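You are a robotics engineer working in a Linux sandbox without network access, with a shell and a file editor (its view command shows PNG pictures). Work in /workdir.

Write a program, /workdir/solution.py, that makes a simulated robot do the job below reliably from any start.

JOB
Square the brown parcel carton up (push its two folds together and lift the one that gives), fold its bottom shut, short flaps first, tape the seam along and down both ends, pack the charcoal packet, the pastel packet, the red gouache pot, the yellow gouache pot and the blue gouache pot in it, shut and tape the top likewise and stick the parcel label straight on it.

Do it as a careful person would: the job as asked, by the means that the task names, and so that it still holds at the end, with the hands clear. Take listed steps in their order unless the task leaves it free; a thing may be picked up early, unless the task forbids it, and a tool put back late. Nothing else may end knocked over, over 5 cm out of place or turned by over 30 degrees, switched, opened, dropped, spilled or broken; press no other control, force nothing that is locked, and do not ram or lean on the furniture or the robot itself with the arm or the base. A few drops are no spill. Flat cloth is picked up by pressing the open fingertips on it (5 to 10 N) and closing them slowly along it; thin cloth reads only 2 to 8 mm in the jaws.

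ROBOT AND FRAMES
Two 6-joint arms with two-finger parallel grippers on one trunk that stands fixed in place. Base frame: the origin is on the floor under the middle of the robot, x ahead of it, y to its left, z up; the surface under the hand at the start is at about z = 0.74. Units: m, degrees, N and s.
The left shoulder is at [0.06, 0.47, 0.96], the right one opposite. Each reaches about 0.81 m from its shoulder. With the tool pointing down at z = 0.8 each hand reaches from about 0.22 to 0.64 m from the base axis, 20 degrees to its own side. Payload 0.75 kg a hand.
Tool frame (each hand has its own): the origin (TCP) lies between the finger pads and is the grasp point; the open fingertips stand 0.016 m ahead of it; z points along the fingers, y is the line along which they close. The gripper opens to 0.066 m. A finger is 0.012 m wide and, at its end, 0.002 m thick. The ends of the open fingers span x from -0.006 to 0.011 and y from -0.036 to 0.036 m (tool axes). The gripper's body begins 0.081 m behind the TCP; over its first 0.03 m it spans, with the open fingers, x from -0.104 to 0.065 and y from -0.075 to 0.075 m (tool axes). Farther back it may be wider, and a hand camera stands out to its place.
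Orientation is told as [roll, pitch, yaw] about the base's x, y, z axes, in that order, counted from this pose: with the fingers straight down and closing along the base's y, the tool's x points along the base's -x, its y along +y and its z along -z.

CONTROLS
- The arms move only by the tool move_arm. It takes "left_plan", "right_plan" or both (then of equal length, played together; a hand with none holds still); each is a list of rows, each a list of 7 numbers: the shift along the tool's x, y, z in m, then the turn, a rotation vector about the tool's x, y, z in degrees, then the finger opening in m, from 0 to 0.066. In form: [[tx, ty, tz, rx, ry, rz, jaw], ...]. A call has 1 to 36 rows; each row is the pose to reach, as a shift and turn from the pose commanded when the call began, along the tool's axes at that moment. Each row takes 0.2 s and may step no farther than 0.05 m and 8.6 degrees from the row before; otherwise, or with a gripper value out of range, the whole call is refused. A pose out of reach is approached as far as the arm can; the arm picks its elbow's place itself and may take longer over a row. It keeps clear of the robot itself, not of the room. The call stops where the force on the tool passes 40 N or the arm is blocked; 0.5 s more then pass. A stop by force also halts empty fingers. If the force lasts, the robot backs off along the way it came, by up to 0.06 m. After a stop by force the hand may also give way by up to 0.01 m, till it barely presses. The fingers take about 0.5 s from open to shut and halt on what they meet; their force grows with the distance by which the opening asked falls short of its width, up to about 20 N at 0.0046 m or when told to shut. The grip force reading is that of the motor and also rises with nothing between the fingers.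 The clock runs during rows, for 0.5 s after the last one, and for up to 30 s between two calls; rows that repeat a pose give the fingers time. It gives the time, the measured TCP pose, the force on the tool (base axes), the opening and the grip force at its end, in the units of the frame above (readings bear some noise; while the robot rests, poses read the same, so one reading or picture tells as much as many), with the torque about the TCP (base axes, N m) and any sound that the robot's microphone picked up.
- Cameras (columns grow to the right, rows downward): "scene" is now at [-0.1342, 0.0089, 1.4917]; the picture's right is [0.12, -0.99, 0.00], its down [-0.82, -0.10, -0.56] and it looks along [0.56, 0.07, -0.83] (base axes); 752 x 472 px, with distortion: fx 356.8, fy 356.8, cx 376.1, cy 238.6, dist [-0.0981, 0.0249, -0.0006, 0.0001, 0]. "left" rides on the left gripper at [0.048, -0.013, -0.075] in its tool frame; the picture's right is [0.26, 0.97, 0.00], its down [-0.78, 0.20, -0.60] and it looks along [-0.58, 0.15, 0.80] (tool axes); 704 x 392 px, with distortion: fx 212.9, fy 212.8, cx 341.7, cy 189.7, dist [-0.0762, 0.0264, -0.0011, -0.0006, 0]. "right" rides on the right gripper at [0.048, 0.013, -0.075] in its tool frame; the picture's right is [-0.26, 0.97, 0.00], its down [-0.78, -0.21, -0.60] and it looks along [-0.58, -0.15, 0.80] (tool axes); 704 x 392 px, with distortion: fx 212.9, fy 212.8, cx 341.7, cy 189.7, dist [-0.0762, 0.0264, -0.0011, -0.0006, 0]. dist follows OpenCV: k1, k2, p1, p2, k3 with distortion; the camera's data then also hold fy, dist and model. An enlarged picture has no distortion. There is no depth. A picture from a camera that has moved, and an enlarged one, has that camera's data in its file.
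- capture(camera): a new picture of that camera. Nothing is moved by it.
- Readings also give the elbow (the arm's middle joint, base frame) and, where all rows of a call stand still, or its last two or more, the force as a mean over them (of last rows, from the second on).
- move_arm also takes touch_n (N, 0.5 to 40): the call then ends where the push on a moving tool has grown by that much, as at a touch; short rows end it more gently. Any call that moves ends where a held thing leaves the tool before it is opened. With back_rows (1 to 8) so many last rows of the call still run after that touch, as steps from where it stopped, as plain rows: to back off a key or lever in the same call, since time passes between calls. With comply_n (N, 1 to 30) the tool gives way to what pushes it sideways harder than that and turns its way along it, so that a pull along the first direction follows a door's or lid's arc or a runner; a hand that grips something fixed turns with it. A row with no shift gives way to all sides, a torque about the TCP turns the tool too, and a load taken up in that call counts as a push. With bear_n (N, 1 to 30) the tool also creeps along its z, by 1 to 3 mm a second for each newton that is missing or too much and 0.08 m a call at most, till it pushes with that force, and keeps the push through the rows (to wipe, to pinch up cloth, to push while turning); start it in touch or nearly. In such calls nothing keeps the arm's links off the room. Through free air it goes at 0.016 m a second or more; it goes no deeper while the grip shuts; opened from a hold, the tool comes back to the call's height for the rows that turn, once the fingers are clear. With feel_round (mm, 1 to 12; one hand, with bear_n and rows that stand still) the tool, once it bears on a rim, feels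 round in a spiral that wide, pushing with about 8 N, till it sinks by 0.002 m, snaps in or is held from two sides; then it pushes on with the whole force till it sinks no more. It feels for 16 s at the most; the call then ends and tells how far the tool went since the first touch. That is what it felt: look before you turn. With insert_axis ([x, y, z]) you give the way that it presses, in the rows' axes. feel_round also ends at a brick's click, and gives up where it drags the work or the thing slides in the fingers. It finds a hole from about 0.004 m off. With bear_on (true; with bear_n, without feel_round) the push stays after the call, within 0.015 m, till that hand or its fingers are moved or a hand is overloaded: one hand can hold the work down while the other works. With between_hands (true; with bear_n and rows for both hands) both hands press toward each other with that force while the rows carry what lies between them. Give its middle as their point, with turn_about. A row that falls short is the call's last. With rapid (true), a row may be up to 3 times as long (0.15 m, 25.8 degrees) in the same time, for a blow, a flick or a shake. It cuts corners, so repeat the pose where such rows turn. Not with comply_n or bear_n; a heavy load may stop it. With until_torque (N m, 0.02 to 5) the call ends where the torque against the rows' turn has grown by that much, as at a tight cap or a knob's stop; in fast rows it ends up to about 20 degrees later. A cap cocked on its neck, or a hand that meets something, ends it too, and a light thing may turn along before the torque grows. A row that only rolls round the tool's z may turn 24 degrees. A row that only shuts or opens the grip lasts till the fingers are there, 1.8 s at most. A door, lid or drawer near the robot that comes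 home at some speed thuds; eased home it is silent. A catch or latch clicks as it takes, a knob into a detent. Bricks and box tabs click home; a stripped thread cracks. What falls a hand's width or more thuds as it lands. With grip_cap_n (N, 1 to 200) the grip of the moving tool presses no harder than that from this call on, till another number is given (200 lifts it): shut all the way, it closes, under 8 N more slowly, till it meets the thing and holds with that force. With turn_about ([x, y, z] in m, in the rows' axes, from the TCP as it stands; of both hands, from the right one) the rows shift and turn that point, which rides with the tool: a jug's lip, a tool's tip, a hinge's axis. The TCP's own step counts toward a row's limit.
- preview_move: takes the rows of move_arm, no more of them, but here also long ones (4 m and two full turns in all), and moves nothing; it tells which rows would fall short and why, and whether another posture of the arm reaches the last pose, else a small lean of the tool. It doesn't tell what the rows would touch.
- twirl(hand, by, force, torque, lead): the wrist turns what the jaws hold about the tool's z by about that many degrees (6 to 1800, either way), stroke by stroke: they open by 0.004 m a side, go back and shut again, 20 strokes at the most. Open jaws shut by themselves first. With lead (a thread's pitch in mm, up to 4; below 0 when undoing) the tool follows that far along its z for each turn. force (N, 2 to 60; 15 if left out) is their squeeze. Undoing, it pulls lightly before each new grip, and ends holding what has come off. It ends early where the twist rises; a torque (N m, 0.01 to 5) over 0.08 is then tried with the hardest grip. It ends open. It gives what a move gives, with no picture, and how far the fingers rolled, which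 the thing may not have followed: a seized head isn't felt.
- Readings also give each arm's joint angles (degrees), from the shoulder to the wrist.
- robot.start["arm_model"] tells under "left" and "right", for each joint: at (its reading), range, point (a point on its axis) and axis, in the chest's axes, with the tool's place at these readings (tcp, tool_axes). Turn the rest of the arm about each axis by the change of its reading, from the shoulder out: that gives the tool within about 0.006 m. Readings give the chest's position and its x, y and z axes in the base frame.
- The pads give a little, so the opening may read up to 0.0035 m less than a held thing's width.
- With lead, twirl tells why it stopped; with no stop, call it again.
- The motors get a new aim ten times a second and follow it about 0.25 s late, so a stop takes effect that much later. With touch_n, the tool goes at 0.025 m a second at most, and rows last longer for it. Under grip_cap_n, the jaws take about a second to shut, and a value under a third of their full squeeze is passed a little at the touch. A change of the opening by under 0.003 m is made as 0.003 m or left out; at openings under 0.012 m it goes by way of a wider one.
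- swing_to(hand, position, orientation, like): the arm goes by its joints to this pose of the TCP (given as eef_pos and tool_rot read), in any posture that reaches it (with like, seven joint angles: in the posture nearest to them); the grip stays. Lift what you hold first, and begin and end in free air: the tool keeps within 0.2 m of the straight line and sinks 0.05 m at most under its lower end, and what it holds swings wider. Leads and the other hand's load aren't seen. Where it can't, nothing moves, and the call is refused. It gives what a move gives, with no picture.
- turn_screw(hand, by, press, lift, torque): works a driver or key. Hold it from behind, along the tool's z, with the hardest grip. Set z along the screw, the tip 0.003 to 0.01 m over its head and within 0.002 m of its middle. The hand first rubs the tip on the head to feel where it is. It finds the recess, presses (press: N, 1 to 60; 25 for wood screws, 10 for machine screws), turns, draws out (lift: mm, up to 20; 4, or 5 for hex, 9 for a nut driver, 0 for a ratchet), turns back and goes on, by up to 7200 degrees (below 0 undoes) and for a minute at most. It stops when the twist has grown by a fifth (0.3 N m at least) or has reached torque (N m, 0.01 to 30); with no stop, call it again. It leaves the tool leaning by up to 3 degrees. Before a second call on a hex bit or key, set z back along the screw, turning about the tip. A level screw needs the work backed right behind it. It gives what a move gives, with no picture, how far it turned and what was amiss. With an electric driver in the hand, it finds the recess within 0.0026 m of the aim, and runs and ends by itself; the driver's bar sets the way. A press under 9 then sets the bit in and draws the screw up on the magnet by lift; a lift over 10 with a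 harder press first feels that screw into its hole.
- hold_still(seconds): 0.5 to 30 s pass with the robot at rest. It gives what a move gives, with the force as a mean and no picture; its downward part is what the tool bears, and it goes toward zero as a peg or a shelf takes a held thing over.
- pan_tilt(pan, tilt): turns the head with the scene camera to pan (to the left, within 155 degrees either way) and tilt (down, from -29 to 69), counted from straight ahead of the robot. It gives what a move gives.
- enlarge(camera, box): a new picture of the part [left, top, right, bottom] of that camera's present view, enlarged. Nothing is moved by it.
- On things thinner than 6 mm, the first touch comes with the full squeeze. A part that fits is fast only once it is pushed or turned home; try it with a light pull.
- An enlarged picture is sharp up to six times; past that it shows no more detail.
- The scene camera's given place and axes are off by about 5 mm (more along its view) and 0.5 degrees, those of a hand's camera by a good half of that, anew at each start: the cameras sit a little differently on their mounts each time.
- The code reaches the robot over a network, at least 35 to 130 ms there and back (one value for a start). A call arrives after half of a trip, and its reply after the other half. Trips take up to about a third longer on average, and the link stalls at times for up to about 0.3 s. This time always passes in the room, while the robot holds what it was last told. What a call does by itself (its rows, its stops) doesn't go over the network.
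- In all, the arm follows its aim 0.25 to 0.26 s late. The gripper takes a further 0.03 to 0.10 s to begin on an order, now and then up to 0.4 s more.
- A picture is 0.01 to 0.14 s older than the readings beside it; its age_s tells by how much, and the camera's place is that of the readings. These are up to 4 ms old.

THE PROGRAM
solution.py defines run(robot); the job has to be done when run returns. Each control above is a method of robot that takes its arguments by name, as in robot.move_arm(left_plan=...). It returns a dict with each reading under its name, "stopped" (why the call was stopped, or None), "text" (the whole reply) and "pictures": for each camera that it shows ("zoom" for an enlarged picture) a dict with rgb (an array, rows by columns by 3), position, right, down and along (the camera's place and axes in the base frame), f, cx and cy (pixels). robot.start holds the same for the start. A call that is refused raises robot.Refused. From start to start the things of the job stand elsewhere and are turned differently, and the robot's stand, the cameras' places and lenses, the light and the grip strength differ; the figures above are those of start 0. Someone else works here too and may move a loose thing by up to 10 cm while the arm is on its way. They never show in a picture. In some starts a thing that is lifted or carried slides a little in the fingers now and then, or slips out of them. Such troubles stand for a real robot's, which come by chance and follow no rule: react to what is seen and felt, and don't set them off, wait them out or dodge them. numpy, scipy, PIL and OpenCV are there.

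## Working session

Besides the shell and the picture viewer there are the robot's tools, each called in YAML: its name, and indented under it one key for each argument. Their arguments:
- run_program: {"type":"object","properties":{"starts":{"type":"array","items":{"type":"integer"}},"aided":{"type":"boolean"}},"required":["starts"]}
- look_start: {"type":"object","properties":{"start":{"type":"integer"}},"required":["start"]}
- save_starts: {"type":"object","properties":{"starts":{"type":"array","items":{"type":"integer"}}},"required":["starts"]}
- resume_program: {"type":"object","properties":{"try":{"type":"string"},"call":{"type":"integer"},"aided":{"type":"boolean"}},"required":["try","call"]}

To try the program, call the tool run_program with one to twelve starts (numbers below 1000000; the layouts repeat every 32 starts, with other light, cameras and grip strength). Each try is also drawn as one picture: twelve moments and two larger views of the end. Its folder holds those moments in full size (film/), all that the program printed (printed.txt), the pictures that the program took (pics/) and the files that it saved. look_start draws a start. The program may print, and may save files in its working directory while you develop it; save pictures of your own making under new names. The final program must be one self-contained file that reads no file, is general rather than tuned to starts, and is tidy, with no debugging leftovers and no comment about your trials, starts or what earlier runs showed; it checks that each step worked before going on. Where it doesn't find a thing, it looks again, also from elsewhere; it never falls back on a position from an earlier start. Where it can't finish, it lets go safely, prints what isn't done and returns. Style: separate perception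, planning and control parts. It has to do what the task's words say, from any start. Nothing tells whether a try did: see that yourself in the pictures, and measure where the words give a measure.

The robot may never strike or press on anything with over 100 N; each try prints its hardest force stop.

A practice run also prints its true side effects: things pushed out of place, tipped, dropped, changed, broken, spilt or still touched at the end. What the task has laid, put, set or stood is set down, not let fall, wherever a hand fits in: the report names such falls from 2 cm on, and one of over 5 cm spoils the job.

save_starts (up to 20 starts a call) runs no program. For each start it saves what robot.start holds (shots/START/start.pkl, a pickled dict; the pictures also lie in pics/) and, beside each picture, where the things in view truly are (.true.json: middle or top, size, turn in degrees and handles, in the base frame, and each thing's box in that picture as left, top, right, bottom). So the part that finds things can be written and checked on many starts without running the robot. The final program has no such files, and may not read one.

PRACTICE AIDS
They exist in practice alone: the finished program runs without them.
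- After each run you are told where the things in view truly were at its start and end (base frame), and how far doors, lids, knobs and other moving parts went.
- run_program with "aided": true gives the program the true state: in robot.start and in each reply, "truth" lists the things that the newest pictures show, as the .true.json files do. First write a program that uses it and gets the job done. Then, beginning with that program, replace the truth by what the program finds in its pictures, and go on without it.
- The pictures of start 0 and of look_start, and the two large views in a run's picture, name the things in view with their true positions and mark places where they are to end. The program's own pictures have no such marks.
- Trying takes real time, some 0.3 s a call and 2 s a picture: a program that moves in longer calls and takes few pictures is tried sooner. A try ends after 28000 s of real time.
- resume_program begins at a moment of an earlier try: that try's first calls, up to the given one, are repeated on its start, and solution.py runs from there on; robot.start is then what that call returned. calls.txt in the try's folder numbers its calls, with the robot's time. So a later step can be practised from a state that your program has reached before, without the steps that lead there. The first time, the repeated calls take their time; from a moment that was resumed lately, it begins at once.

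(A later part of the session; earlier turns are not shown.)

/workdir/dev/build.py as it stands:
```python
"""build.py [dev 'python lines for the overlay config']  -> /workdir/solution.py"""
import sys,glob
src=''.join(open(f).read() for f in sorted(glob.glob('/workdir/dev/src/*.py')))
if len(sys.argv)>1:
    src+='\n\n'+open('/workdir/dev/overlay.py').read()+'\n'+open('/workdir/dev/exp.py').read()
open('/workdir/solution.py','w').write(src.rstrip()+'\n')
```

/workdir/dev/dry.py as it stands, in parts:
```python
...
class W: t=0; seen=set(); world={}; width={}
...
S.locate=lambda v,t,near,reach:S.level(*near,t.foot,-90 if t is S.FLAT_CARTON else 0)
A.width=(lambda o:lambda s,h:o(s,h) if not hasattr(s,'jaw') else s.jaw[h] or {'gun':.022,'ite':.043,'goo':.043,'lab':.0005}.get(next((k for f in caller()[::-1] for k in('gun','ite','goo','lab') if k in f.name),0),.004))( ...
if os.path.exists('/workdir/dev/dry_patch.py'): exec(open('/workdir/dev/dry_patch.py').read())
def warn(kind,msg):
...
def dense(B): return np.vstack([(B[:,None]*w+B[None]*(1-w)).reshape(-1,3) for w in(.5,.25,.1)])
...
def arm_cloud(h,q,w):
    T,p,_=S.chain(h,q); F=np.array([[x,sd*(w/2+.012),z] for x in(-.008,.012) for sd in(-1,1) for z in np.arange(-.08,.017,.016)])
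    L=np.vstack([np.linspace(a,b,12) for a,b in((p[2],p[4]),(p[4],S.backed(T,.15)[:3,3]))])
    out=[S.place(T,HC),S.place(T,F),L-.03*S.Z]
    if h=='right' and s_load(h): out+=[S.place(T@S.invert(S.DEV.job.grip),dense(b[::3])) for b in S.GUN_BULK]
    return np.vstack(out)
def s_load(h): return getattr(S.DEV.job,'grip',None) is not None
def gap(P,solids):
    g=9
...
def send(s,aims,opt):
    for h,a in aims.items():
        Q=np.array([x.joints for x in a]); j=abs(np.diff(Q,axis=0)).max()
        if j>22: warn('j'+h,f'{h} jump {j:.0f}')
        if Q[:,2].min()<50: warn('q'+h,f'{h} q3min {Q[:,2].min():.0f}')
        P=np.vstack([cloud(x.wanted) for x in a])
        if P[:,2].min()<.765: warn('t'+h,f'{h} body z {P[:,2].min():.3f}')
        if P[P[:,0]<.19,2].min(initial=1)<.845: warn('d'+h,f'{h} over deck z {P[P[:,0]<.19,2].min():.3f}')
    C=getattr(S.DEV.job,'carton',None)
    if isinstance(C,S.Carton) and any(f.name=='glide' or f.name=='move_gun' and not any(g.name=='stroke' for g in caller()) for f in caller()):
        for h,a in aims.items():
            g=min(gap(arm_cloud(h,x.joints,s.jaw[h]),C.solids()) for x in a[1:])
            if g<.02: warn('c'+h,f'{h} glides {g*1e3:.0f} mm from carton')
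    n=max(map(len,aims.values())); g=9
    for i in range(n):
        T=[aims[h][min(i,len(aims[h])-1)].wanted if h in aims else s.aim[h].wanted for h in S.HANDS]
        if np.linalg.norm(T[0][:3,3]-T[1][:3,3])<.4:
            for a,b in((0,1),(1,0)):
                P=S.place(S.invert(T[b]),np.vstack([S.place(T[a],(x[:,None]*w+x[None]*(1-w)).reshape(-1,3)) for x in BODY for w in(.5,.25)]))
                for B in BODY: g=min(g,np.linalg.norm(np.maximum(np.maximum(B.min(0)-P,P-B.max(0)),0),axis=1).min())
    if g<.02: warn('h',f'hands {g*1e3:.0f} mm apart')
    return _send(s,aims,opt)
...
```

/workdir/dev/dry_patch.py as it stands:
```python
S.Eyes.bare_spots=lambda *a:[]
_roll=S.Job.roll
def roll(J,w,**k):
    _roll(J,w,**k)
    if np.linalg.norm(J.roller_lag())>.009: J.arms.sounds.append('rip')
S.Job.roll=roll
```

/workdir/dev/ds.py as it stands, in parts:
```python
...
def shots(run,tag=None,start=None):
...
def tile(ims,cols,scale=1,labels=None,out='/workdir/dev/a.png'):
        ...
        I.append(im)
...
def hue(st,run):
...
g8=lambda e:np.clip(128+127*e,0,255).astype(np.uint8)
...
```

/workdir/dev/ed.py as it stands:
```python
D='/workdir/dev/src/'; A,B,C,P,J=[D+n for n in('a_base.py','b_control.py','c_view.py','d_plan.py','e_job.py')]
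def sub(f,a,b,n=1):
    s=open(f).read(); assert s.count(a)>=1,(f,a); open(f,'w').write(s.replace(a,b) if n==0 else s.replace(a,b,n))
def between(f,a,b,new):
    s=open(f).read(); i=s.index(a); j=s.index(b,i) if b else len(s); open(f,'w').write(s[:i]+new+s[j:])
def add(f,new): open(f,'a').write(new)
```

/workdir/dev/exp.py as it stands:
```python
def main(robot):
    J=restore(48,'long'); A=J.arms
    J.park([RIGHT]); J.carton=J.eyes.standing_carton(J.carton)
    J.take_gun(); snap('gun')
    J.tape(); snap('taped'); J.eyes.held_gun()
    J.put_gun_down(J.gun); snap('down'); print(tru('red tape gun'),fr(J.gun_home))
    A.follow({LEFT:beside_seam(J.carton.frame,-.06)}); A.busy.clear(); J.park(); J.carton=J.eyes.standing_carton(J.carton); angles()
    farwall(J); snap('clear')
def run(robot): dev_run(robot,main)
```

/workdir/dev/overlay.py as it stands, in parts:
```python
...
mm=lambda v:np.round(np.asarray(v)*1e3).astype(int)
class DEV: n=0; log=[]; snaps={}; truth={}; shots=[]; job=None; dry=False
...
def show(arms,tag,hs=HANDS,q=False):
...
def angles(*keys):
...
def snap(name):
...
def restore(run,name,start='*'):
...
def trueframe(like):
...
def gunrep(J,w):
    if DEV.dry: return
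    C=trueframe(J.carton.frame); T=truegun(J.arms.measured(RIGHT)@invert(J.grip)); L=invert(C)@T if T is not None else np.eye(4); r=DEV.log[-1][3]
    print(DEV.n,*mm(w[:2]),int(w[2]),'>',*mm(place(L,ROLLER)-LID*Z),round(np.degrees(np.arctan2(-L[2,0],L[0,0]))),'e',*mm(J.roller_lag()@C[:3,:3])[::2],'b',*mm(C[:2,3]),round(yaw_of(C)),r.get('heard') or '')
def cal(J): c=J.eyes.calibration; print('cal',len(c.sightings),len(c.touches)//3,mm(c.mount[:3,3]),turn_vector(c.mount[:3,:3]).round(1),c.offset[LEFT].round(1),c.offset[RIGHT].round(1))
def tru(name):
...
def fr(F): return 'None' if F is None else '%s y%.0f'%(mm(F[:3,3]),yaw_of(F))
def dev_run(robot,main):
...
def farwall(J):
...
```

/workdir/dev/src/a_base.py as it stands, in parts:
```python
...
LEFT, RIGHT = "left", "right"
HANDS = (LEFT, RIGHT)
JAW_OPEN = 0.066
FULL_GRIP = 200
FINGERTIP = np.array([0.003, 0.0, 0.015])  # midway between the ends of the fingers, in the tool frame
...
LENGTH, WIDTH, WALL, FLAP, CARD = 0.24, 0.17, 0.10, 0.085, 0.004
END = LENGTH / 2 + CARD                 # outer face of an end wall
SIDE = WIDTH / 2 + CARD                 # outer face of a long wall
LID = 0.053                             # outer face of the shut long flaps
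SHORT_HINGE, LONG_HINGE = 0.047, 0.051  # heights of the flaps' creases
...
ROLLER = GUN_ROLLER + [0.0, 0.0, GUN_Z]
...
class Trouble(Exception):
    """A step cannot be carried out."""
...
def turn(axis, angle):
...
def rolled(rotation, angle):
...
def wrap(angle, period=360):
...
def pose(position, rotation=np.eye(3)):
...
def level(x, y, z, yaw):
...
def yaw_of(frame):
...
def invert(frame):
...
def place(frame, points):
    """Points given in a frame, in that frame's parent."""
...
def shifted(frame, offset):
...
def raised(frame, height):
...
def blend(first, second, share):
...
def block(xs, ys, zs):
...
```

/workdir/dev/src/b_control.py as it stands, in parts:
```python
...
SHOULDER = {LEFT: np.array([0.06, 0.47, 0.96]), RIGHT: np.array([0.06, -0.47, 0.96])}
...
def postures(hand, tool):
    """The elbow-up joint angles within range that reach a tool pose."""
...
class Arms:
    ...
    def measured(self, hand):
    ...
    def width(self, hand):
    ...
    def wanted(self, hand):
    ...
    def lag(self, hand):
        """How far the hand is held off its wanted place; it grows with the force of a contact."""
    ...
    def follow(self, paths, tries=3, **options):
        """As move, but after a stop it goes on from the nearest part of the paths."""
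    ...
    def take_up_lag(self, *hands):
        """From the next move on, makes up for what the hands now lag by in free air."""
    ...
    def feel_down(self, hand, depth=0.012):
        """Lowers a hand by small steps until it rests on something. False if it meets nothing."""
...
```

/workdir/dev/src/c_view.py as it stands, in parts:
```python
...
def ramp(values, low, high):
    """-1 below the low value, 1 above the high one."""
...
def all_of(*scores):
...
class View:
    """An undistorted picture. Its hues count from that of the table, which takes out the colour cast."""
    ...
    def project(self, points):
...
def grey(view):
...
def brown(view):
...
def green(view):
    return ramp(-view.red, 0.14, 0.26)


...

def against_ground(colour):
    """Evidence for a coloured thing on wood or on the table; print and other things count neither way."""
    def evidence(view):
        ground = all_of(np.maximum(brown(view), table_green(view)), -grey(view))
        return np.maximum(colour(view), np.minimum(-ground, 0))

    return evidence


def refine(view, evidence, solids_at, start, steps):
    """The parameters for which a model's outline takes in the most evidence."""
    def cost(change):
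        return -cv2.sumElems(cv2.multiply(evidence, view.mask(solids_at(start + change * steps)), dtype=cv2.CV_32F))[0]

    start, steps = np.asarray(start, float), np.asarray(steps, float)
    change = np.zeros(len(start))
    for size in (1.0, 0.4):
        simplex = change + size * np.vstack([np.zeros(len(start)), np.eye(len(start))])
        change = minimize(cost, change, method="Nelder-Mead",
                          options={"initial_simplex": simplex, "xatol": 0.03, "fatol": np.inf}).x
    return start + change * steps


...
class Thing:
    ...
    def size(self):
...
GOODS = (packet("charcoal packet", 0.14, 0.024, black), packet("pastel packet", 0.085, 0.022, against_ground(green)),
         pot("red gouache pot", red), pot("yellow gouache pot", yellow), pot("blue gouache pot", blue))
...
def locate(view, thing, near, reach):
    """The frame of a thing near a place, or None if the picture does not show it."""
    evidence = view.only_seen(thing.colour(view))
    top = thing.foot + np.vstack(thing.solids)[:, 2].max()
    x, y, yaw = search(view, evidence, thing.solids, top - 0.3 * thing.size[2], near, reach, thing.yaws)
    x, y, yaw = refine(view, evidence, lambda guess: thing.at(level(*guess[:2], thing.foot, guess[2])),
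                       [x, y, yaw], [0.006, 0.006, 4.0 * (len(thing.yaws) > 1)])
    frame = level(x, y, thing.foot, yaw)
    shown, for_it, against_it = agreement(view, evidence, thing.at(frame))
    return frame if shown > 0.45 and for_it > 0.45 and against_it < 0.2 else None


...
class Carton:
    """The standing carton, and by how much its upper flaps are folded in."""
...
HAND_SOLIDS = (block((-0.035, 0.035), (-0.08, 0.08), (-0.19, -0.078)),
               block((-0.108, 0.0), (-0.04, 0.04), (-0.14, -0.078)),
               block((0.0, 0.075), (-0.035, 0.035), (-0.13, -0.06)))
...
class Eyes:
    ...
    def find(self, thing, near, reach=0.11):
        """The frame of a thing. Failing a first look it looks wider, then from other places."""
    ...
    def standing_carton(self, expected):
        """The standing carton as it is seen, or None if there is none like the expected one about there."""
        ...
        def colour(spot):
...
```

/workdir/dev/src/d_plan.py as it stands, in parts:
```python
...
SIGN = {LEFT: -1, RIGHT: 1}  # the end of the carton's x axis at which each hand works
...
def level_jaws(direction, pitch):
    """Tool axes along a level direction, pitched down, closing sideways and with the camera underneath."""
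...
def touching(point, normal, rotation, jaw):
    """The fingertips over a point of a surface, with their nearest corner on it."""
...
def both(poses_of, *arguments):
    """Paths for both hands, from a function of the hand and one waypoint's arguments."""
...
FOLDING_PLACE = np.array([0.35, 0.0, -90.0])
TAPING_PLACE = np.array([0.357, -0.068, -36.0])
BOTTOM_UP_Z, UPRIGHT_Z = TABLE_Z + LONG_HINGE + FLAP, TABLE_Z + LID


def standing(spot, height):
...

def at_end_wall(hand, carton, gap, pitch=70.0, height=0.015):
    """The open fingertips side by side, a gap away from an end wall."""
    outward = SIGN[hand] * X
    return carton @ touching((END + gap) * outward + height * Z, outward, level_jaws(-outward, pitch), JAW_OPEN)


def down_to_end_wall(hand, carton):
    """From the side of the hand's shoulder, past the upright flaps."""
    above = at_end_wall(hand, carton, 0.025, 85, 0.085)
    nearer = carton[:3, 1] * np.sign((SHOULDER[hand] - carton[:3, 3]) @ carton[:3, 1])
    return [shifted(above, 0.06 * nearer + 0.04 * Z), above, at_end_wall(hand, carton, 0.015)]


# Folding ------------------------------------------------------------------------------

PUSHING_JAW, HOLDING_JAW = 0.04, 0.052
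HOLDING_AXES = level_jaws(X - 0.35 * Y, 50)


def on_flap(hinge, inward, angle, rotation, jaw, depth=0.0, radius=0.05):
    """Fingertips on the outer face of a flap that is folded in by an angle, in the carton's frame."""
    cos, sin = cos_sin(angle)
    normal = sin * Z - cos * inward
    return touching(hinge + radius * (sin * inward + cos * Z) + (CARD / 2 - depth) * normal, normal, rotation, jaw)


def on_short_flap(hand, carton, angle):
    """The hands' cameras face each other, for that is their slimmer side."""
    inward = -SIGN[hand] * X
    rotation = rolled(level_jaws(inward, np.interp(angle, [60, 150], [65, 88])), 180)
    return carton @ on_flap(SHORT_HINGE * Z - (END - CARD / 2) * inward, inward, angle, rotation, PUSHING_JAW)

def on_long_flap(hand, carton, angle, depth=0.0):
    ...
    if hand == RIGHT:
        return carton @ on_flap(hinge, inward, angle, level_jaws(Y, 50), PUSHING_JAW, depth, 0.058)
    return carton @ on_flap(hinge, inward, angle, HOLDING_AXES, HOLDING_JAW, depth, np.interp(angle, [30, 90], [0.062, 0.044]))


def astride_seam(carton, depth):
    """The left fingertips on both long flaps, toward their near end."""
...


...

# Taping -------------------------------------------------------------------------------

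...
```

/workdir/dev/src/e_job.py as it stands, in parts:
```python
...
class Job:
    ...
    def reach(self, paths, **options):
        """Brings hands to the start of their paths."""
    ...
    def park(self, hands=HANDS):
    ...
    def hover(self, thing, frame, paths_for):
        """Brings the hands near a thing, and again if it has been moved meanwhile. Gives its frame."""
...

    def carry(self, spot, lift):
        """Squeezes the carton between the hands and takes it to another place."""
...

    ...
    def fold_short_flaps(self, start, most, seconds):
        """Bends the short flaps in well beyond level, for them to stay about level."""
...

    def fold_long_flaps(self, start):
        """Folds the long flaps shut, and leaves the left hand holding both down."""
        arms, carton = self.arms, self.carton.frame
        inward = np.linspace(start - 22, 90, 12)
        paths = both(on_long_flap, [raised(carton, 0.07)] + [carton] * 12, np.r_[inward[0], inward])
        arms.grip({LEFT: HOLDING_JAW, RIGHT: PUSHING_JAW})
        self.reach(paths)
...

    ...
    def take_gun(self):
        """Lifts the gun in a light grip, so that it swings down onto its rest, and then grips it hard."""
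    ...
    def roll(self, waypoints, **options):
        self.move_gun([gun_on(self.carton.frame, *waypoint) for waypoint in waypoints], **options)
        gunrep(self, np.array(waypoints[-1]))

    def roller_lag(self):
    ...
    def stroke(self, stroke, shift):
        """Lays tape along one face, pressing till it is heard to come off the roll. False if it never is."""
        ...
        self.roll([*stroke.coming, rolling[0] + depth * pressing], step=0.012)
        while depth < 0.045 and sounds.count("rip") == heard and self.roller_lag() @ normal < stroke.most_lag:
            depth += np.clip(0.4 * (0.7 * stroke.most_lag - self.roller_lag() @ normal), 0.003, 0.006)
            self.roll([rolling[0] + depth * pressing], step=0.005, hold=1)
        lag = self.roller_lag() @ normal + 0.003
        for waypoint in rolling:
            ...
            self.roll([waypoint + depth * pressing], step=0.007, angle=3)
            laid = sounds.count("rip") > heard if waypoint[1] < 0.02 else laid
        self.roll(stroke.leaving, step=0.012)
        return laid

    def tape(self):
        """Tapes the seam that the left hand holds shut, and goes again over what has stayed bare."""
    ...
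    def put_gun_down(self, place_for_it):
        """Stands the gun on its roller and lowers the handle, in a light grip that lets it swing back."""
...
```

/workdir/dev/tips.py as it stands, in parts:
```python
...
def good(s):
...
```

View /workdir/dev/a.png

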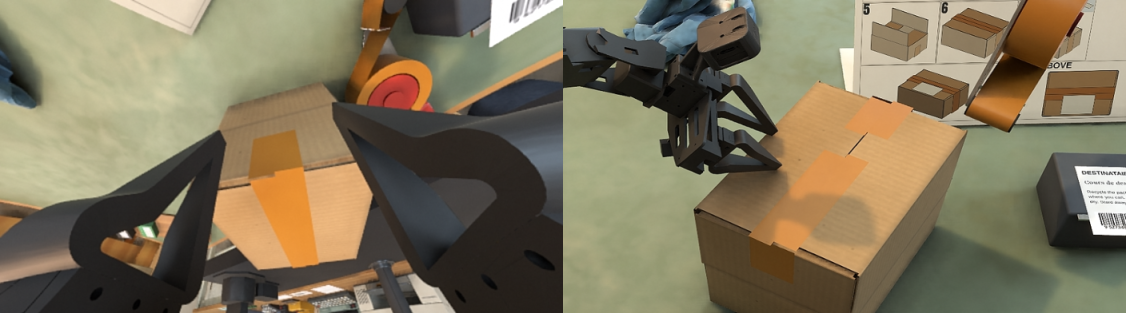

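```bash
cd /workdir
cd dev; cat t_things.py; python3 t_things.py
```

```text
exec(open('/workdir/dev/ds.py').read())
ims=[]
for st in [0,1,2,5,6,7,9,10,12,13]:
    S={s['tag']:s for s in shots(42,None,st)}; T=S['gun']['truth']; th=hue(st,42); R=[]
    for tag,things,near,reach in(('flat',[FLAT_CARTON],[.37,.03],.15),('goods',GOODS,[.4,.42],.22),('gun',[GUN,LABEL],[.38,-.36],.2)):
        v=View(S[tag]['pic'],table_hue=th); v.hide([DECK])
        for t in things:
            F=locate(v,t,near,reach); n={'tape gun':'red tape gun','label':'parcel label','carton':'carton back wall'}.get(t.name,t.name)
            if F is None: print(st,'none',t.name); continue
            if n in T:
                c=np.array(T[n]['centre'][:2]); y=T[n].get('yaw',0)
                if t is FLAT_CARTON: y=T['carton inside']['yaw']; c=c-.0845*np.array(cos_sin(y))
                R.append((t,F,c,y,v,agreement(v,v.only_seen(t.colour(v)),t.at(F))))
    def res(x):
        o=[]
        for t,F,c,y,v,a in R:
            P=F[:3,3]+t.size[2]*.6*Z; v.camera=v.told; px=v.project(P); v.camera=v.told@Calibration._unpack(np.r_[x,np.zeros(12)])[0]; o+=list((v.on_level(px,P[2])[:2]-c)*1e3)
        return np.r_[o,x]
    r=least_squares(res,np.zeros(6)); e=r.fun[:-6].reshape(-1,2)
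    print('%2d'%st,' | '.join('%s %+.0f %+.0f %+.0f %d/%d'%(t.name[:3],*d,wrap(yaw_of(F)-y,90)*(len(t.yaws)>1),a[1]*100,a[2]*100) for (t,F,c,y,v,a),d in zip(R,e)))
 0 car +1 +1 +0 99/0 | cha -1 -1 +0 95/2 | pas -1 -1 +1 59/12 | red -0 +1 -0 97/1 | yel +0 -0 -0 98/0 | blu +1 +0 -0 91/0 | tap +1 +0 +1 98/1 | lab -1 -0 -1 99/0
 1 car -1 +1 +0 99/0 | cha -2 -0 -0 89/6 | pas -0 -1 +0 52/16 | red +1 +0 -0 92/3 | yel +0 -0 -0 97/0 | blu +2 +0 -0 89/0 | tap +1 +0 +1 97/2 | lab -0 -0 -0 99/0
2 none pastel packet
 2 car -2 -0 +0 99/0 | cha -1 +0 -1 90/6 | red +0 +0 -0 81/7 | yel +0 +0 -0 81/13 | blu +1 +0 -0 71/8 | tap +1 +0 +1 98/1 | lab -0 -0 -0 99/0
 5 car -1 +1 -0 97/1 | cha -1 -2 +1 92/4 | pas -1 -0 +4 58/11 | red +0 -0 -0 74/11 | yel -0 -0 -0 76/8 | blu +2 +2 -0 68/10 | tap -0 +0 +1 95/4 | lab +0 -0 -0 97/1
6 none pastel packet
 6 car -2 +1 +1 99/0 | cha -1 -1 -2 87/9 | red -0 -1 -0 82/5 | yel +2 +2 -0 81/11 | blu -1 -1 -0 68/8 | tap +1 -0 +2 97/2 | lab +0 -0 -0 99/0
 7 car -2 +1 +0 98/0 | cha -2 -1 +0 92/5 | pas +1 +0 +1 56/13 | red +0 -0 -0 91/3 | yel +0 -1 -0 96/2 | blu +1 +1 -0 88/0 | tap +1 +1 +1 95/4 | lab -0 -0 -1 88/0
 9 car +0 +0 +1 99/0 | cha -2 -0 -0 91/5 | pas +1 -0 -3 54/15 | red -1 -1 +0 93/1 | yel +1 -0 +0 96/0 | blu +1 +0 +0 88/0 | tap +0 +1 +2 98/1 | lab -0 -1 +0 100/0
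10 car +0 +2 -0 98/1 | cha -1 -0 -0 82/9 | pas +0 -0 -1 53/17 | red +0 -0 -0 80/9 | yel -0 -1 -0 82/10 | blu +1 +0 -0 67/11 | tap -0 +0 +1 95/4 | lab -0 -1 -0 98/0
12 car +0 +0 +0 99/0 | cha -2 -1 -0 94/2 | pas +0 +0 -1 53/17 | red +0 -0 +0 90/2 | yel +1 +0 +0 93/2 | blu +1 +0 +0 84/2 | tap +1 +1 +1 97/2 | lab -1 -0 +0 99/0
13 car -2 -0 +1 98/1 | cha -4 -4 +1 92/5 | pas -4 -2 +1 60/10 | red -2 -2 -0 73/12 | yel -3 -2 -0 75/9 | blu +15 +10 -0 66/6 | tap +0 -0 +2 96/2 | lab +0 +0 +0 99/0
```

```bash
cd /workdir/dev; python3 - <<'E'
from ds import *
I=[]
for st in (2,6,13):
    s=shots(42,'goods',st)[0]; v=View(s['pic'],table_hue=hue(st,42)); T=s['truth']
    p=v.project(np.array(T['pastel packet']['centre'])*.7+.3*np.array(T['blue gouache pot']['centre'])).astype(int); sl=np.s_[max(0,p[1]-80):max(0,p[1]-80)+160,max(0,p[0]-90):max(0,p[0]-90)+180]
    I+=[s['pic']['rgb'][sl],np.dstack([g8(GOODS[1].colour(v))]*3)[sl],np.dstack([g8(GOODS[4].colour(v))]*3)[sl],np.dstack([g8(v.red*2),g8(v.yellow*2),g8(v.light-4.5)])[sl]]
tile(I,4,1.6)
E
```

```text
(no output)
```

View /workdir/dev/a.png

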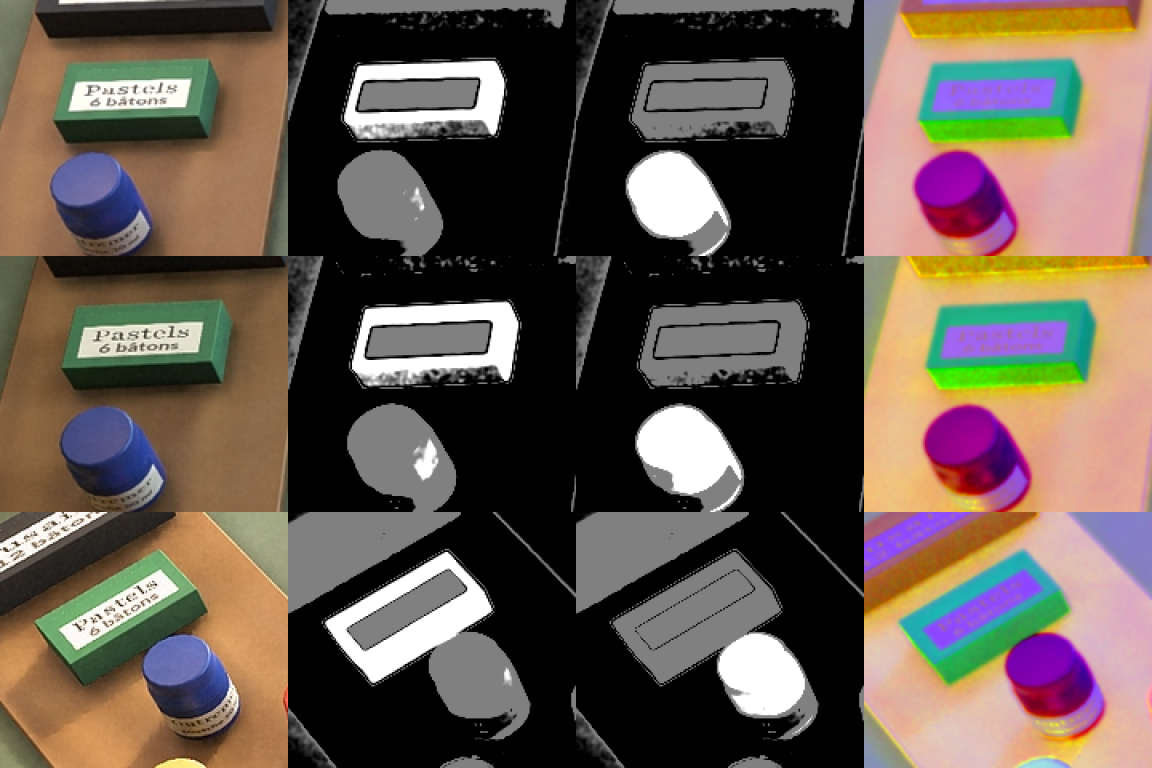

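```bash
cd /workdir/dev; python3 - <<'E'
from ed import *
sub(C,'''    return ramp(-view.red, 0.14, 0.26)
''','''    return all_of(ramp(0.5 * np.maximum(view.yellow, 0) - view.red, 0.14, 0.26), ramp(-view.red, -0.06, 0.02))
''')
between(C,'def against_ground','def refine','''def among_goods(colour):
    """Evidence for a coloured thing. Wood speaks against it, the table and other colours a little, print not at all."""
    def evidence(view):
        others = np.maximum.reduce([other(view) for other in (red, yellow, blue, green, table_green)])
        against = np.maximum(np.minimum(brown(view), -grey(view)), 0.4 * np.minimum(others, -grey(view)))
        own = colour(view)
        return np.where(own > 0, own, -np.maximum(against, 0))

    return evidence


''')
sub(C,'against_ground(','among_goods(',0)
sub(C,"shown > 0.45 and for_it > 0.45 and against_it < 0.2","shown > 0.45 and for_it > 0.42 and against_it < 0.25")
E
python3 t_things.py | cut -d'|' -f2-6
```

```text
 cha -1 -1 +0 95/2 | pas -1 +0 +1 62/8 | red -0 +0 -0 97/1 | yel +1 -1 -0 98/0 | blu +1 +0 -0 92/1 
 cha -2 -1 -0 89/6 | pas +0 -1 -0 61/11 | red +1 +0 -0 92/4 | yel +0 -0 -0 97/0 | blu +1 +0 -0 89/2 
 cha -2 -0 -1 90/6 | pas -0 -1 -1 61/12 | red -1 -1 -0 81/7 | yel +5 +4 -0 77/16 | blu -0 -1 -0 71/8 
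 cha -1 -2 +1 92/4 | pas -0 +0 +2 61/8 | red +0 -0 -0 74/11 | yel +0 -0 -0 76/8 | blu +1 +1 -0 68/12 
 cha +0 -0 -2 87/9 | pas -0 -0 -0 61/11 | red +1 +0 -0 82/5 | yel -0 +0 -0 85/8 | blu +0 -0 -0 68/8 
 cha -2 -1 +0 92/5 | pas +1 +0 +1 60/10 | red +0 -0 -0 91/5 | yel +1 -1 -0 95/2 | blu +1 +0 -0 88/2 
 cha -2 -0 -0 91/5 | pas +0 -1 -1 62/9 | red -0 -1 +0 93/2 | yel +1 -0 +0 96/0 | blu +1 +0 +0 88/2 
 cha -1 -0 -0 82/9 | pas +0 -0 +1 62/11 | red -0 -0 -0 80/9 | yel -0 -1 -0 82/10 | blu +1 +0 -0 67/11 
 cha -2 -1 -0 94/2 | pas -1 -1 -1 60/10 | red +1 -0 +0 90/2 | yel +1 +0 +0 92/2 | blu +1 +1 +0 84/2 
 cha -1 -2 +1 92/5 | pas -1 +0 +0 63/8 | red +0 -0 -0 73/12 | yel -1 +0 -0 75/9 | blu +3 +1 -0 66/17 
```

```bash
cd /workdir/dev; python3 - <<'E'
from ed import *
sub(P,'''TAPING_PLACE = np.array([0.357, -0.068, -36.0])
''','''TAPING_PLACE = np.array([0.357, -0.068, -36.0])
PACKING_PLACE = np.array([0.38, 0.06, -90.0])
TURNING_HOLD = -0.028
''')
between(P,'def at_end_wall','# Folding ---','''def at_end_wall(hand, carton, gap, pitch=70.0, height=0.015):
    """The open fingertips side by side, a gap away from an end wall."""
    outward = SIGN[hand] * X
    return carton @ touching((END + gap) * outward + height * Z, outward, level_jaws(-outward, pitch), JAW_OPEN)


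def down_to_end_wall(hand, carton, height):
    """From the side of the hand's shoulder, past the upright flaps."""
    above = at_end_wall(hand, carton, 0.025, 85, 0.085)
    nearer = carton[:3, 1] * np.sign((SHOULDER[hand] - carton[:3, 3]) @ carton[:3, 1])
    return [shifted(above, 0.06 * nearer + 0.04 * Z), above, at_end_wall(hand, carton, 0.015, 70, height)]


def moving(carton, goal, lift):
    """Stages for carrying the carton to another place: its frame and the pitch of the hands."""
    return [(raised(blend(carton, goal, share), lift), 70) for share in np.linspace(0, 1, 7)] + [(goal, 70)]


def turning_over(carton):
    """Stages in which the hands come level, roll the carton over and stand it where it is packed."""
    low, axis = standing([0.39, 0.0, -90.0], carton[2, 3] + 0.01), level(0.41, 0.03, 0.925, -90)
    over = [axis @ pose(np.zeros(3), turn(X, -angle)) @ pose(-TURNING_HOLD * Z) for angle in range(0, 181, 10)]
    goal = standing(PACKING_PLACE, UPRIGHT_Z) @ pose(np.zeros(3), turn(X, 180))
    shares = np.linspace(0, 1, 8)
    return (moving(raised(carton, 0.01), low, 0.0)[:-1]
            + [(blend(low, over[0], share), 70 * (1 - share)) for share in shares[1:-1]]
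            + [(frame, 0) for frame in over]
            + [(blend(over[-1], raised(goal, 0.03), share), -42 * share) for share in shares[1:]] + [(goal, -42)])


''')
sub(P,'''def astride_seam''','''def spreading(hand, carton, angle):
    """The shut fingertips on the inner face of a long flap that is bent outward by an angle."""
    outward = -SIGN[hand] * Y
    hinge = LONG_HINGE * Z + (SIDE - CARD / 2) * outward + SIGN[hand] * np.interp(angle, [-22, 0], [0.02, 0]) * X
    return carton @ on_flap(hinge, outward, angle, rolled(level_jaws(-SIGN[hand] * X, 75), 180), 0.0, radius=0.06)


def astride_seam''')
sub(P,'''    return carton @ on_flap(hinge, inward, angle, HOLDING_AXES, HOLDING_JAW, depth, np.interp(angle, [30, 90], [0.062, 0.044]))
''','''    rotation = level_jaws(X - np.interp(angle, [-40, 10], [1.1, 0.35]) * Y, np.interp(angle, [-40, 10], [42, 50]))
    return carton @ on_flap(hinge, inward, angle, rotation, HOLDING_JAW, depth, np.interp(angle, [30, 90], [0.062, 0.044]))
''')
sub(P,'''# Taping ---''','''# Packing ------------------------------------------------------------------------------

# Where the goods stand, clear of the sweep of the short flaps, and the pitch at which the hand fits in there.
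SLOTS = dict(zip(GOODS, ((-0.0485, 0.0, 82), (0.0485, 0.0, 82), (0.0, 0.05, 66), (0.0, 0.0, 80), (0.0, -0.05, 103))))
SPREAD = 36
CLEAR_OF_FLAPS = UPRIGHT_Z + SHORT_HINGE + FLAP + 0.018


def goods_grip(good):
    """The hand's pose in the frame of one of the goods."""
    return pose((0.042 if len(good.yaws) == 1 else good.size[2] + 0.001) * Z, level_jaws(X, SLOTS[good][2]))


def goods_hold(good, frame, carton, others):
    """The frame of a thing, turned for a hold that clears the carton's flaps and the other things."""
    def cost(turned):
        tool = turned @ goods_grip(good)
        body = place(invert(carton), place(tool, np.vstack(HAND_SOLIDS)))
        fingers = place(tool, block((0,), (-0.045, 0.045), (0,)))
        gap = min([np.linalg.norm(fingers[:, :2] - other[:2, 3], axis=1).min() for other in others], default=1)
        return abs(yaw_of(turned)) + 4000 * max(body[:, 0].max() + END + 0.015, 0) + 4000 * max(0.045 - gap, 0)

    return min((frame @ level(0, 0, 0, yaw) for yaw in range(0, 360, 10 if len(good.yaws) == 1 else 180)), key=cost)


def into_slot(good, carton):
    """Frames of a thing from over the carton's near flap down to its place; it leans toward the middle."""
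    along, across, _ = SLOTS[good]
    floor = -LID + CARD * (2 if along else 1)
    slot = carton @ pose([along, across, floor], turn(Y, -150 * along) @ turn(Z, 90))
    high = carton @ level(-0.06, 0.0, CLEAR_OF_FLAPS - carton[2, 3], 90)
    inside = carton @ pose([along / 3, across / 2, 0.055], invert(carton)[:3, :3] @ slot[:3, :3])
    return [high, inside, shifted(slot, 0.032 * Z - 0.1 * along * carton[:3, 0]), slot]


# Taping ---''')
between(J,'    def carry(self','    # Folding ---','''    def carry(self, stages, height, squeeze):
        """Squeezes the carton between the hands at a height on its end walls, and takes it through the stages."""
        arms, carton = self.arms, self.carton.frame

        def holds(stages, gap):
            return both(lambda hand, stage: at_end_wall(hand, stage[0], gap, stage[1], height), stages)

        approach = {hand: down_to_end_wall(hand, carton, height) for hand in HANDS}
        arms.grip({hand: JAW_OPEN for hand in HANDS})
        self.reach({hand: approach[hand] + holds(stages, 0.0)[hand] for hand in HANDS})
        arms.follow(approach)
        gap, frame = -squeeze, carton
        arms.follow(holds([(carton, 70)], gap), step=0.008, hold=1)
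        self.carton, held = None, self.carton
        for first in range(0, len(stages), 4):
            give = (arms.lag(RIGHT) - arms.lag(LEFT)) @ frame[:3, 0] / 2
            show(arms, 'carry %d gap %d give %d' % (first, gap * 1e3, give * 1e3))
            gap = np.clip(gap + give - squeeze, -squeeze - 0.012, -squeeze + 0.004)
            arms.follow(holds(stages[first:first + 4], gap), step=0.015, angle=3.5)
            frame = stages[first:first + 4][-1][0]
        show(arms, 'carried', q=True); angles('wall')
        arms.follow(holds(stages[-1:], 0.02), step=0.012)
        self.carton = replace(held, frame=frame)

    def move_carton(self, spot, lift):
        goal = standing(spot, self.carton.frame[2, 3])
        self.carry(moving(self.carton.frame, goal, lift), 0.015, 0.007)
        self.arms.follow({hand: down_to_end_wall(hand, goal, 0.015)[::-1] for hand in HANDS})

    def turn_over(self):
        self.carry(turning_over(self.carton.frame), TURNING_HOLD, 0.01)
        self.carton = Carton(standing(PACKING_PLACE, UPRIGHT_Z))
        self.arms.follow({hand: shifted(self.arms.wanted(hand), 0.02 * SIGN[hand] * self.carton.frame[:3, 0] + 0.14 * Z)
                          for hand in HANDS})

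''')
sub(J,'''    def fold_long_flaps(self, start):''','''    def spread_long_flaps(self):
        """Bends the long flaps outward, to make room for the hand."""
        arms, carton = self.arms, self.carton.frame
        outward = np.linspace(-22, 72, 12)
        paths = both(spreading, [raised(carton, 0.06)] + [carton] * 12, np.r_[outward[0], outward])
        arms.grip({hand: 0.0 for hand in HANDS})
        self.reach(paths)
        arms.follow(paths, step=0.015)
        show(arms, 'spread'); angles('top')
        arms.follow(both(spreading, [carton] * 3 + [raised(carton, 0.07)], [50, 30, 15, 15]))
        self.carton = replace(self.carton, long=(-SPREAD, -SPREAD))
        angles('top')

    def fold_long_flaps(self):''')
sub(J,'''        inward = np.linspace(start - 22, 90, 12)
        paths = both(on_long_flap, [raised(carton, 0.07)] + [carton] * 12, np.r_[inward[0], inward])
''','''        start = min(*self.carton.long, 0)
        inward = np.linspace(start - 10, 90, 14)
        paths = both(on_long_flap, [raised(carton, 0.08)] + [carton] * 15, np.r_[inward[0], inward[0], inward],
                     [0.3 * start / 1000 - 0.012] * 2 + [0.0] * 14)
''')
sub(J,'''    # Taping ---''','''    # Packing --------------------------------------------------------------------------

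    def pack(self, good, places):
        """Takes one of the goods from where it was last seen, and sets it down in its slot."""
        arms, grip, carton = self.arms, goods_grip(good), self.carton.frame
        others = [frame for other, frame in places.items() if other is not good]
        way_in = [frame @ grip for frame in into_slot(good, carton)]

        def way_down(frame):
            hold = goods_hold(good, frame, carton, others) @ grip
            return [raised(hold, CLEAR_OF_FLAPS - good.foot), raised(hold, 0.05), hold]

        arms.grip({LEFT: JAW_OPEN})
        found = self.hover(good, places[good], lambda frame: {LEFT: way_down(frame) + way_down(frame)[:1] + way_in})
        high, _, hold = way_down(found)
        arms.follow({LEFT: way_down(found)[:2]}, hold=1)
        arms.take_up_lag(LEFT)
        arms.follow({LEFT: hold}, step=0.012)
        print(good.name, 'found', fr(found), 'true', tru(good.name))
        arms.grip({LEFT: 0.0}, GENTLE_GRIP)
        show(arms, 'grip', [LEFT])
        if abs(arms.width(LEFT) - good.size[1]) > 0.009:
            raise Trouble(f"the {good.name} is not in the jaws")
        arms.follow({LEFT: [high, *way_in[:3]]}, step=0.02, hold=1)
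        inhand(self, good, grip)
        arms.take_up_lag(LEFT)
        arms.follow({LEFT: raised(way_in[3], 0.003)}, step=0.008)
        arms.feel_down(LEFT, 0.008)
        show(arms, 'set', [LEFT]); inhand(self, good, grip)
        arms.grip({LEFT: arms.width(LEFT) + 0.009})
        arms.follow({LEFT: [raised(way_in[3], 0.03), way_in[1], way_in[0]]}, step=0.015)
        inhand(self, good, grip)

    # Taping ---''')
sub(A,'FULL_GRIP = 200','FULL_GRIP, GENTLE_GRIP = 200, 8')
sub(J,"stroke.most_lag:\n","stroke.most_lag:\n")
sub(J,"lag = self.roller_lag() @ normal + 0.003","lag = max(self.roller_lag() @ normal + 0.003, 0.65 * stroke.most_lag)")
sub(J,"        gunrep(self, np.array(waypoints[-1]))\n","")
sub(J,"            laid = sounds.count(\"rip\") > heard if waypoint[1] < 0.02 else laid\n","            laid = sounds.count(\"rip\") > heard if waypoint[1] < 0.02 else laid\n            if waypoint[1] < 0.02: last = waypoint + depth * pressing; rep = gunrep(self, last)\n        print(rep, 'depth', mm(depth), 'rips', sounds.count('rip') - heard)\n")
sub('overlay.py',"    print(DEV.n,*mm(w[:2]),int(w[2]),'>',*mm(place(L,ROLLER)-LID*Z),round(np.degrees(np.arctan2(-L[2,0],L[0,0]))),'e',*mm(J.roller_lag()@C[:3,:3])[::2],'b',*mm(C[:2,3]),round(yaw_of(C)),r.get('heard') or '')",
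"    return ' '.join(map(str,(DEV.n,*mm(w[:2]),int(w[2]),'>',*mm(place(L,ROLLER)-LID*Z),round(np.degrees(np.arctan2(-L[2,0],L[0,0]))),'e',*mm(J.roller_lag()@C[:3,:3])[::2],'b',*mm(C[:2,3]),round(yaw_of(C)))))")
add('overlay.py','''def inhand(J,good,grip):
    t=DEV.now.get(good.name)
    if DEV.dry or not t: return
    C=trueframe(J.carton.frame); W=J.arms.measured(LEFT)@invert(grip)
    print('    in box',mm(place(invert(C),t['centre'])+[0,0,LID-good.size[2]/2]),'y',round(wrap(t['yaw']-yaw_of(C)-90,180)),'t',t.get('tilt'),'| told',mm(place(invert(J.carton.frame),W[:3,3])+LID*Z),'box',mm(C[:2,3]),round(yaw_of(C)))
''')
sub('dry.py',"        if P[P[:,0]<.19,2]","        if h=='right' and s_load(h):\n            G=np.vstack([S.place(x.wanted@S.invert(S.DEV.job.grip),dense(b[::3])) for x in a for b in S.GUN_BULK]); z=G[G[:,0]<.19,2].min(initial=1)\n            if z<.85: warn('g',f'gun over deck z {z:.3f}')\n        if P[P[:,0]<.19,2]")
sub('dry.py',"'ite':.043,'goo':.043,","'pack':.043,")
sub('dry.py',"('gun','ite','goo','lab')","('gun','pack','lab')")
add('dry_patch.py','''_loc=S.locate
S.locate=lambda v,t,near,reach:S.level(*{'c':(.528,.525),'p':(.456,.481),'r':(.338,.28),'y':(.291,.434),'b':(.379,.434)}[t.name[0]],t.foot,-59) if t in S.GOODS else _loc(v,t,near,reach)
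''')
open('exp.py','w').write('''def see(J):
    J.park(); c=J.eyes.standing_carton(J.carton); J.carton=c or J.carton
def main(robot):
    J=restore(54,'clear'); A=J.arms
    J.turn_over(); see(J); angles(); snap('upright')
    J.spread_long_flaps(); see(J); snap('spread')
    places={g:J.eyes.find(g,[.41,.41],.2) for g in GOODS}
    for g in GOODS:
        J.pack(g,places); del places[g]
    see(J); snap('packed')
    J.fold_short_flaps(0,170,10); see(J); angles('top'); snap('short2')
    J.move_carton(TAPING_PLACE,0); see(J); snap('moved2')
    if DEV.dry:
        J.fold_long_flaps(); J.park([RIGHT]); J.take_gun(); J.tape(); J.put_gun_down(J.gun)
def run(robot): dev_run(robot,main)
''')
E
cd ..; python3 dev/build.py dev && python3 dev/dry.py
```

```text
   ! right q3min 50 in carry:1527 self.reach({hand: approach[hand] + holds(stages, 0.0)[hand] 
   ! right q3min 18 in carry:1528 arms.follow(approach)
   ! right q3min 35 in carry:1530 arms.follow(holds([(carton, 70)], gap), step=0.008, hold=1)
   ! right q3min 44 in carry:1536 arms.follow(holds(stages[first:first + 4], gap), step=0.015,
== upright @245 t=509.0
   ! left q3min 36 in spread_long_flaps:1576 arms.follow(paths, step=0.015)
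   ! hands 9 mm apart in spread_long_flaps:1576 arms.follow(paths, step=0.015)
   ! left q3min 36 in spread_long_flaps:1578 arms.follow(both(spreading, [carton] * 3 + [raised(carton, 0
   ! left q3min 38 in see:1832 J.park(); c=J.eyes.standing_carton(J.carton); J.carton=c or 
== spread @253 t=509.0
== packed @315 t=509.0
== short2 @324 t=509.0
== moved2 @337 t=509.0
   ! left glides 16 mm from carton in fold_long_flaps:1590 self.reach(paths)
travel:480 < reach:1360 < fold_long_flaps:1590 < main:1844 < dev_run:1818 
ERROR Trouble('the right hand has no posture for [ 0.26 -0.2   0.96]')
 t 282
```

```bash
cd /workdir/dev; python3 - <<'E'
from ds import *
for z in (BOTTOM_UP_Z,UPRIGHT_Z):
  C=standing(TAPING_PLACE,z)
  for d,p in ((0,50),(0,35),(0,65),(.4,50),(-.4,50),(.4,58),(-.4,58)):
    o=[]
    for ang,up,dep in((-46,.08,-.023),(-46,0,-.023),(-20,0,0),(30,0,0),(90,0,.014)):
        T=raised(C@on_flap(LONG_HINGE*Z-(SIDE-CARD/2)*Y,Y,ang,level_jaws(Y+d*X,p),PUSHING_JAW,dep,.058),up); q=min(postures(RIGHT,T),key=lambda q:abs(q[3]),default=np.zeros(6)); o.append('%d/%d/%d'%tuple(q[2:5]))
    print(round(z,2),d,p,*o)
E
```

```text
0.88 0 50 128/1/37 139/2/20 129/1/26 119/1/26 119/1/15
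0.88 0 35 140/3/16 151/-15/-4 141/14/3 131/15/2 130/-3/-9
0.88 0 65 115/0/57 127/0/40 116/0/47 105/0/48 105/0/39
0.88 0.4 50 127/-29/45 138/-43/31 128/-35/36 117/-33/36 116/-43/27
0.88 -0.4 50 127/31/46 138/44/32 128/36/37 117/34/37 115/44/28
0.88 0.4 58 121/-19/52 132/-26/37 122/-22/43 111/-20/44 109/-25/34
0.88 -0.4 58 121/20/53 132/27/37 122/23/43 110/21/45 109/26/35
0.79 0 50 140/2/19 147/-23/-1 138/4/7 127/2/9 123/58/0
0.79 0 35 151/-12/-4 157/-2/-30 148/-2/-18 138/-2/-16 132/-1/-26
0.79 0 65 128/0/40 136/0/22 126/0/30 115/0/33 111/0/24
0.79 0.4 50 138/-44/30 145/-82/21 137/-60/23 125/-53/24 120/-74/19
0.79 -0.4 50 138/45/32 145/81/22 136/60/24 125/53/25 120/73/20
0.79 0.4 58 133/-26/36 140/-48/21 131/-34/27 120/-30/30 115/-40/22
0.79 -0.4 58 132/27/37 140/48/22 131/35/28 119/30/30 114/40/23
```

```bash
cd /workdir/dev; python3 - <<'E'
from ed import *
sub(P,"level_jaws(Y, 50), PUSHING_JAW","level_jaws(Y, np.interp(carton[2, 3], [UPRIGHT_Z, BOTTOM_UP_Z], [63, 50])), PUSHING_JAW")
sub(P,"level_jaws(-SIGN[hand] * X, 75), 180), 0.0","level_jaws(-SIGN[hand] * X, 66), 180), 0.0")
sub(P,"PACKING_PLACE = np.array([0.38,","PACKING_PLACE = np.array([0.37,")
sub(P,"TAPING_PLACE = np.array([0.357, -0.068, -36.0])","TAPING_PLACE = np.array([0.352, -0.07, -37.0])")
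between(P,'def down_to_end_wall','def moving','''def down_to_end_wall(hand, carton, height):
    """From the side of the hand's shoulder, with the hand's body above the long flaps."""
    above = at_end_wall(hand, carton.frame, 0.025, *((70, 0.0) if min(carton.long) > 60 and height < 0 else (85, 0.085)))
    nearer = carton.frame[:3, 1] * np.sign((SHOULDER[hand] - carton.frame[:3, 3]) @ carton.frame[:3, 1])
    return [shifted(above, 0.06 * nearer + 0.04 * Z), above, at_end_wall(hand, carton.frame, 0.015, 70, height)]


''')
sub(J,"down_to_end_wall(hand, carton, height) for","down_to_end_wall(hand, self.carton, height) for")
sub(J,"down_to_end_wall(hand, goal, 0.015)","down_to_end_wall(hand, self.carton, 0.015)")
E
cd ..; python3 dev/build.py dev && python3 dev/dry.py
```

```text
   ! left glides 14 mm from carton in carry:1527 self.reach({hand: approach[hand] + holds(stages, 0.0)[hand] 
   ! right glides 20 mm from carton in carry:1527 self.reach({hand: approach[hand] + holds(stages, 0.0)[hand] 
   ! right q3min 23 in carry:1528 arms.follow(approach)
   ! right q3min 35 in carry:1530 arms.follow(holds([(carton, 70)], gap), step=0.008, hold=1)
   ! right q3min 44 in carry:1536 arms.follow(holds(stages[first:first + 4], gap), step=0.015,
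== upright @246 t=509.0
== spread @254 t=509.0
== packed @315 t=509.0
== short2 @324 t=509.0
== moved2 @337 t=509.0
   ! left glides 16 mm from carton in fold_long_flaps:1590 self.reach(paths)
   ! hands 2 mm apart in fold_long_flaps:1591 arms.follow(paths, step=0.015)
   ! hands 12 mm apart in fold_long_flaps:1592 arms.follow(both(on_long_flap, [carton], [90], [0.014]), ste
   ! hands 12 mm apart in fold_long_flaps:1595 arms.follow({LEFT: [on_long_flap(LEFT, carton, 90, 0.008), a
   ! hands 15 mm apart in fold_long_flaps:1598 arms.follow({RIGHT: raised(on_long_flap(RIGHT, carton, 90), 
   ! right over deck z 0.844 in grasp_gun:1423 arms.follow({RIGHT: [raised(gun_hold(gun), 0.05), gun_hold(g
   ! right over deck z 0.844 in grip:439 self.move({}, jaws=jaws, hold=3 if force is None else 7, **o
   ! right over deck z 0.844 in take_gun:1644 arms.follow({RIGHT: lifting(self.gun)}, step=0.015, hold=3)
   ! right glides 18 mm from carton in take_gun:1647 return self.move_gun(way_to_seam(self.gun, carton))
   ! left jump 31 in tape:1702 arms.follow({LEFT: [astride_seam(carton, -0.02), beside_seam
   ! right q3min 49 in tape:1706 if not self.stroke(stroke, shift):
   ! gun over deck z 0.818 in tape:1706 if not self.stroke(stroke, shift):
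   ! right glides 18 mm from carton in tape:1708 self.roll([(0.0, 0.05, 90)] * (stroke is DOWN_NEAR_WALL) + [
   ! right glides 16 mm from carton in tape:1709 self.move_gun([beyond_carton(carton)])
   ! right glides 18 mm from carton in put_gun_down:1722 self.move_gun([beyond] + swung(beyond, high))
   ! right over deck z 0.840 in put_gun_down:1728 arms.follow({RIGHT: lying_flat}, step=0.012)
   ! right over deck z 0.840 in let_go_of_gun:1433 self.arms.follow({RIGHT: raised(self.arms.wanted(RIGHT), 0.1
 t 430
```

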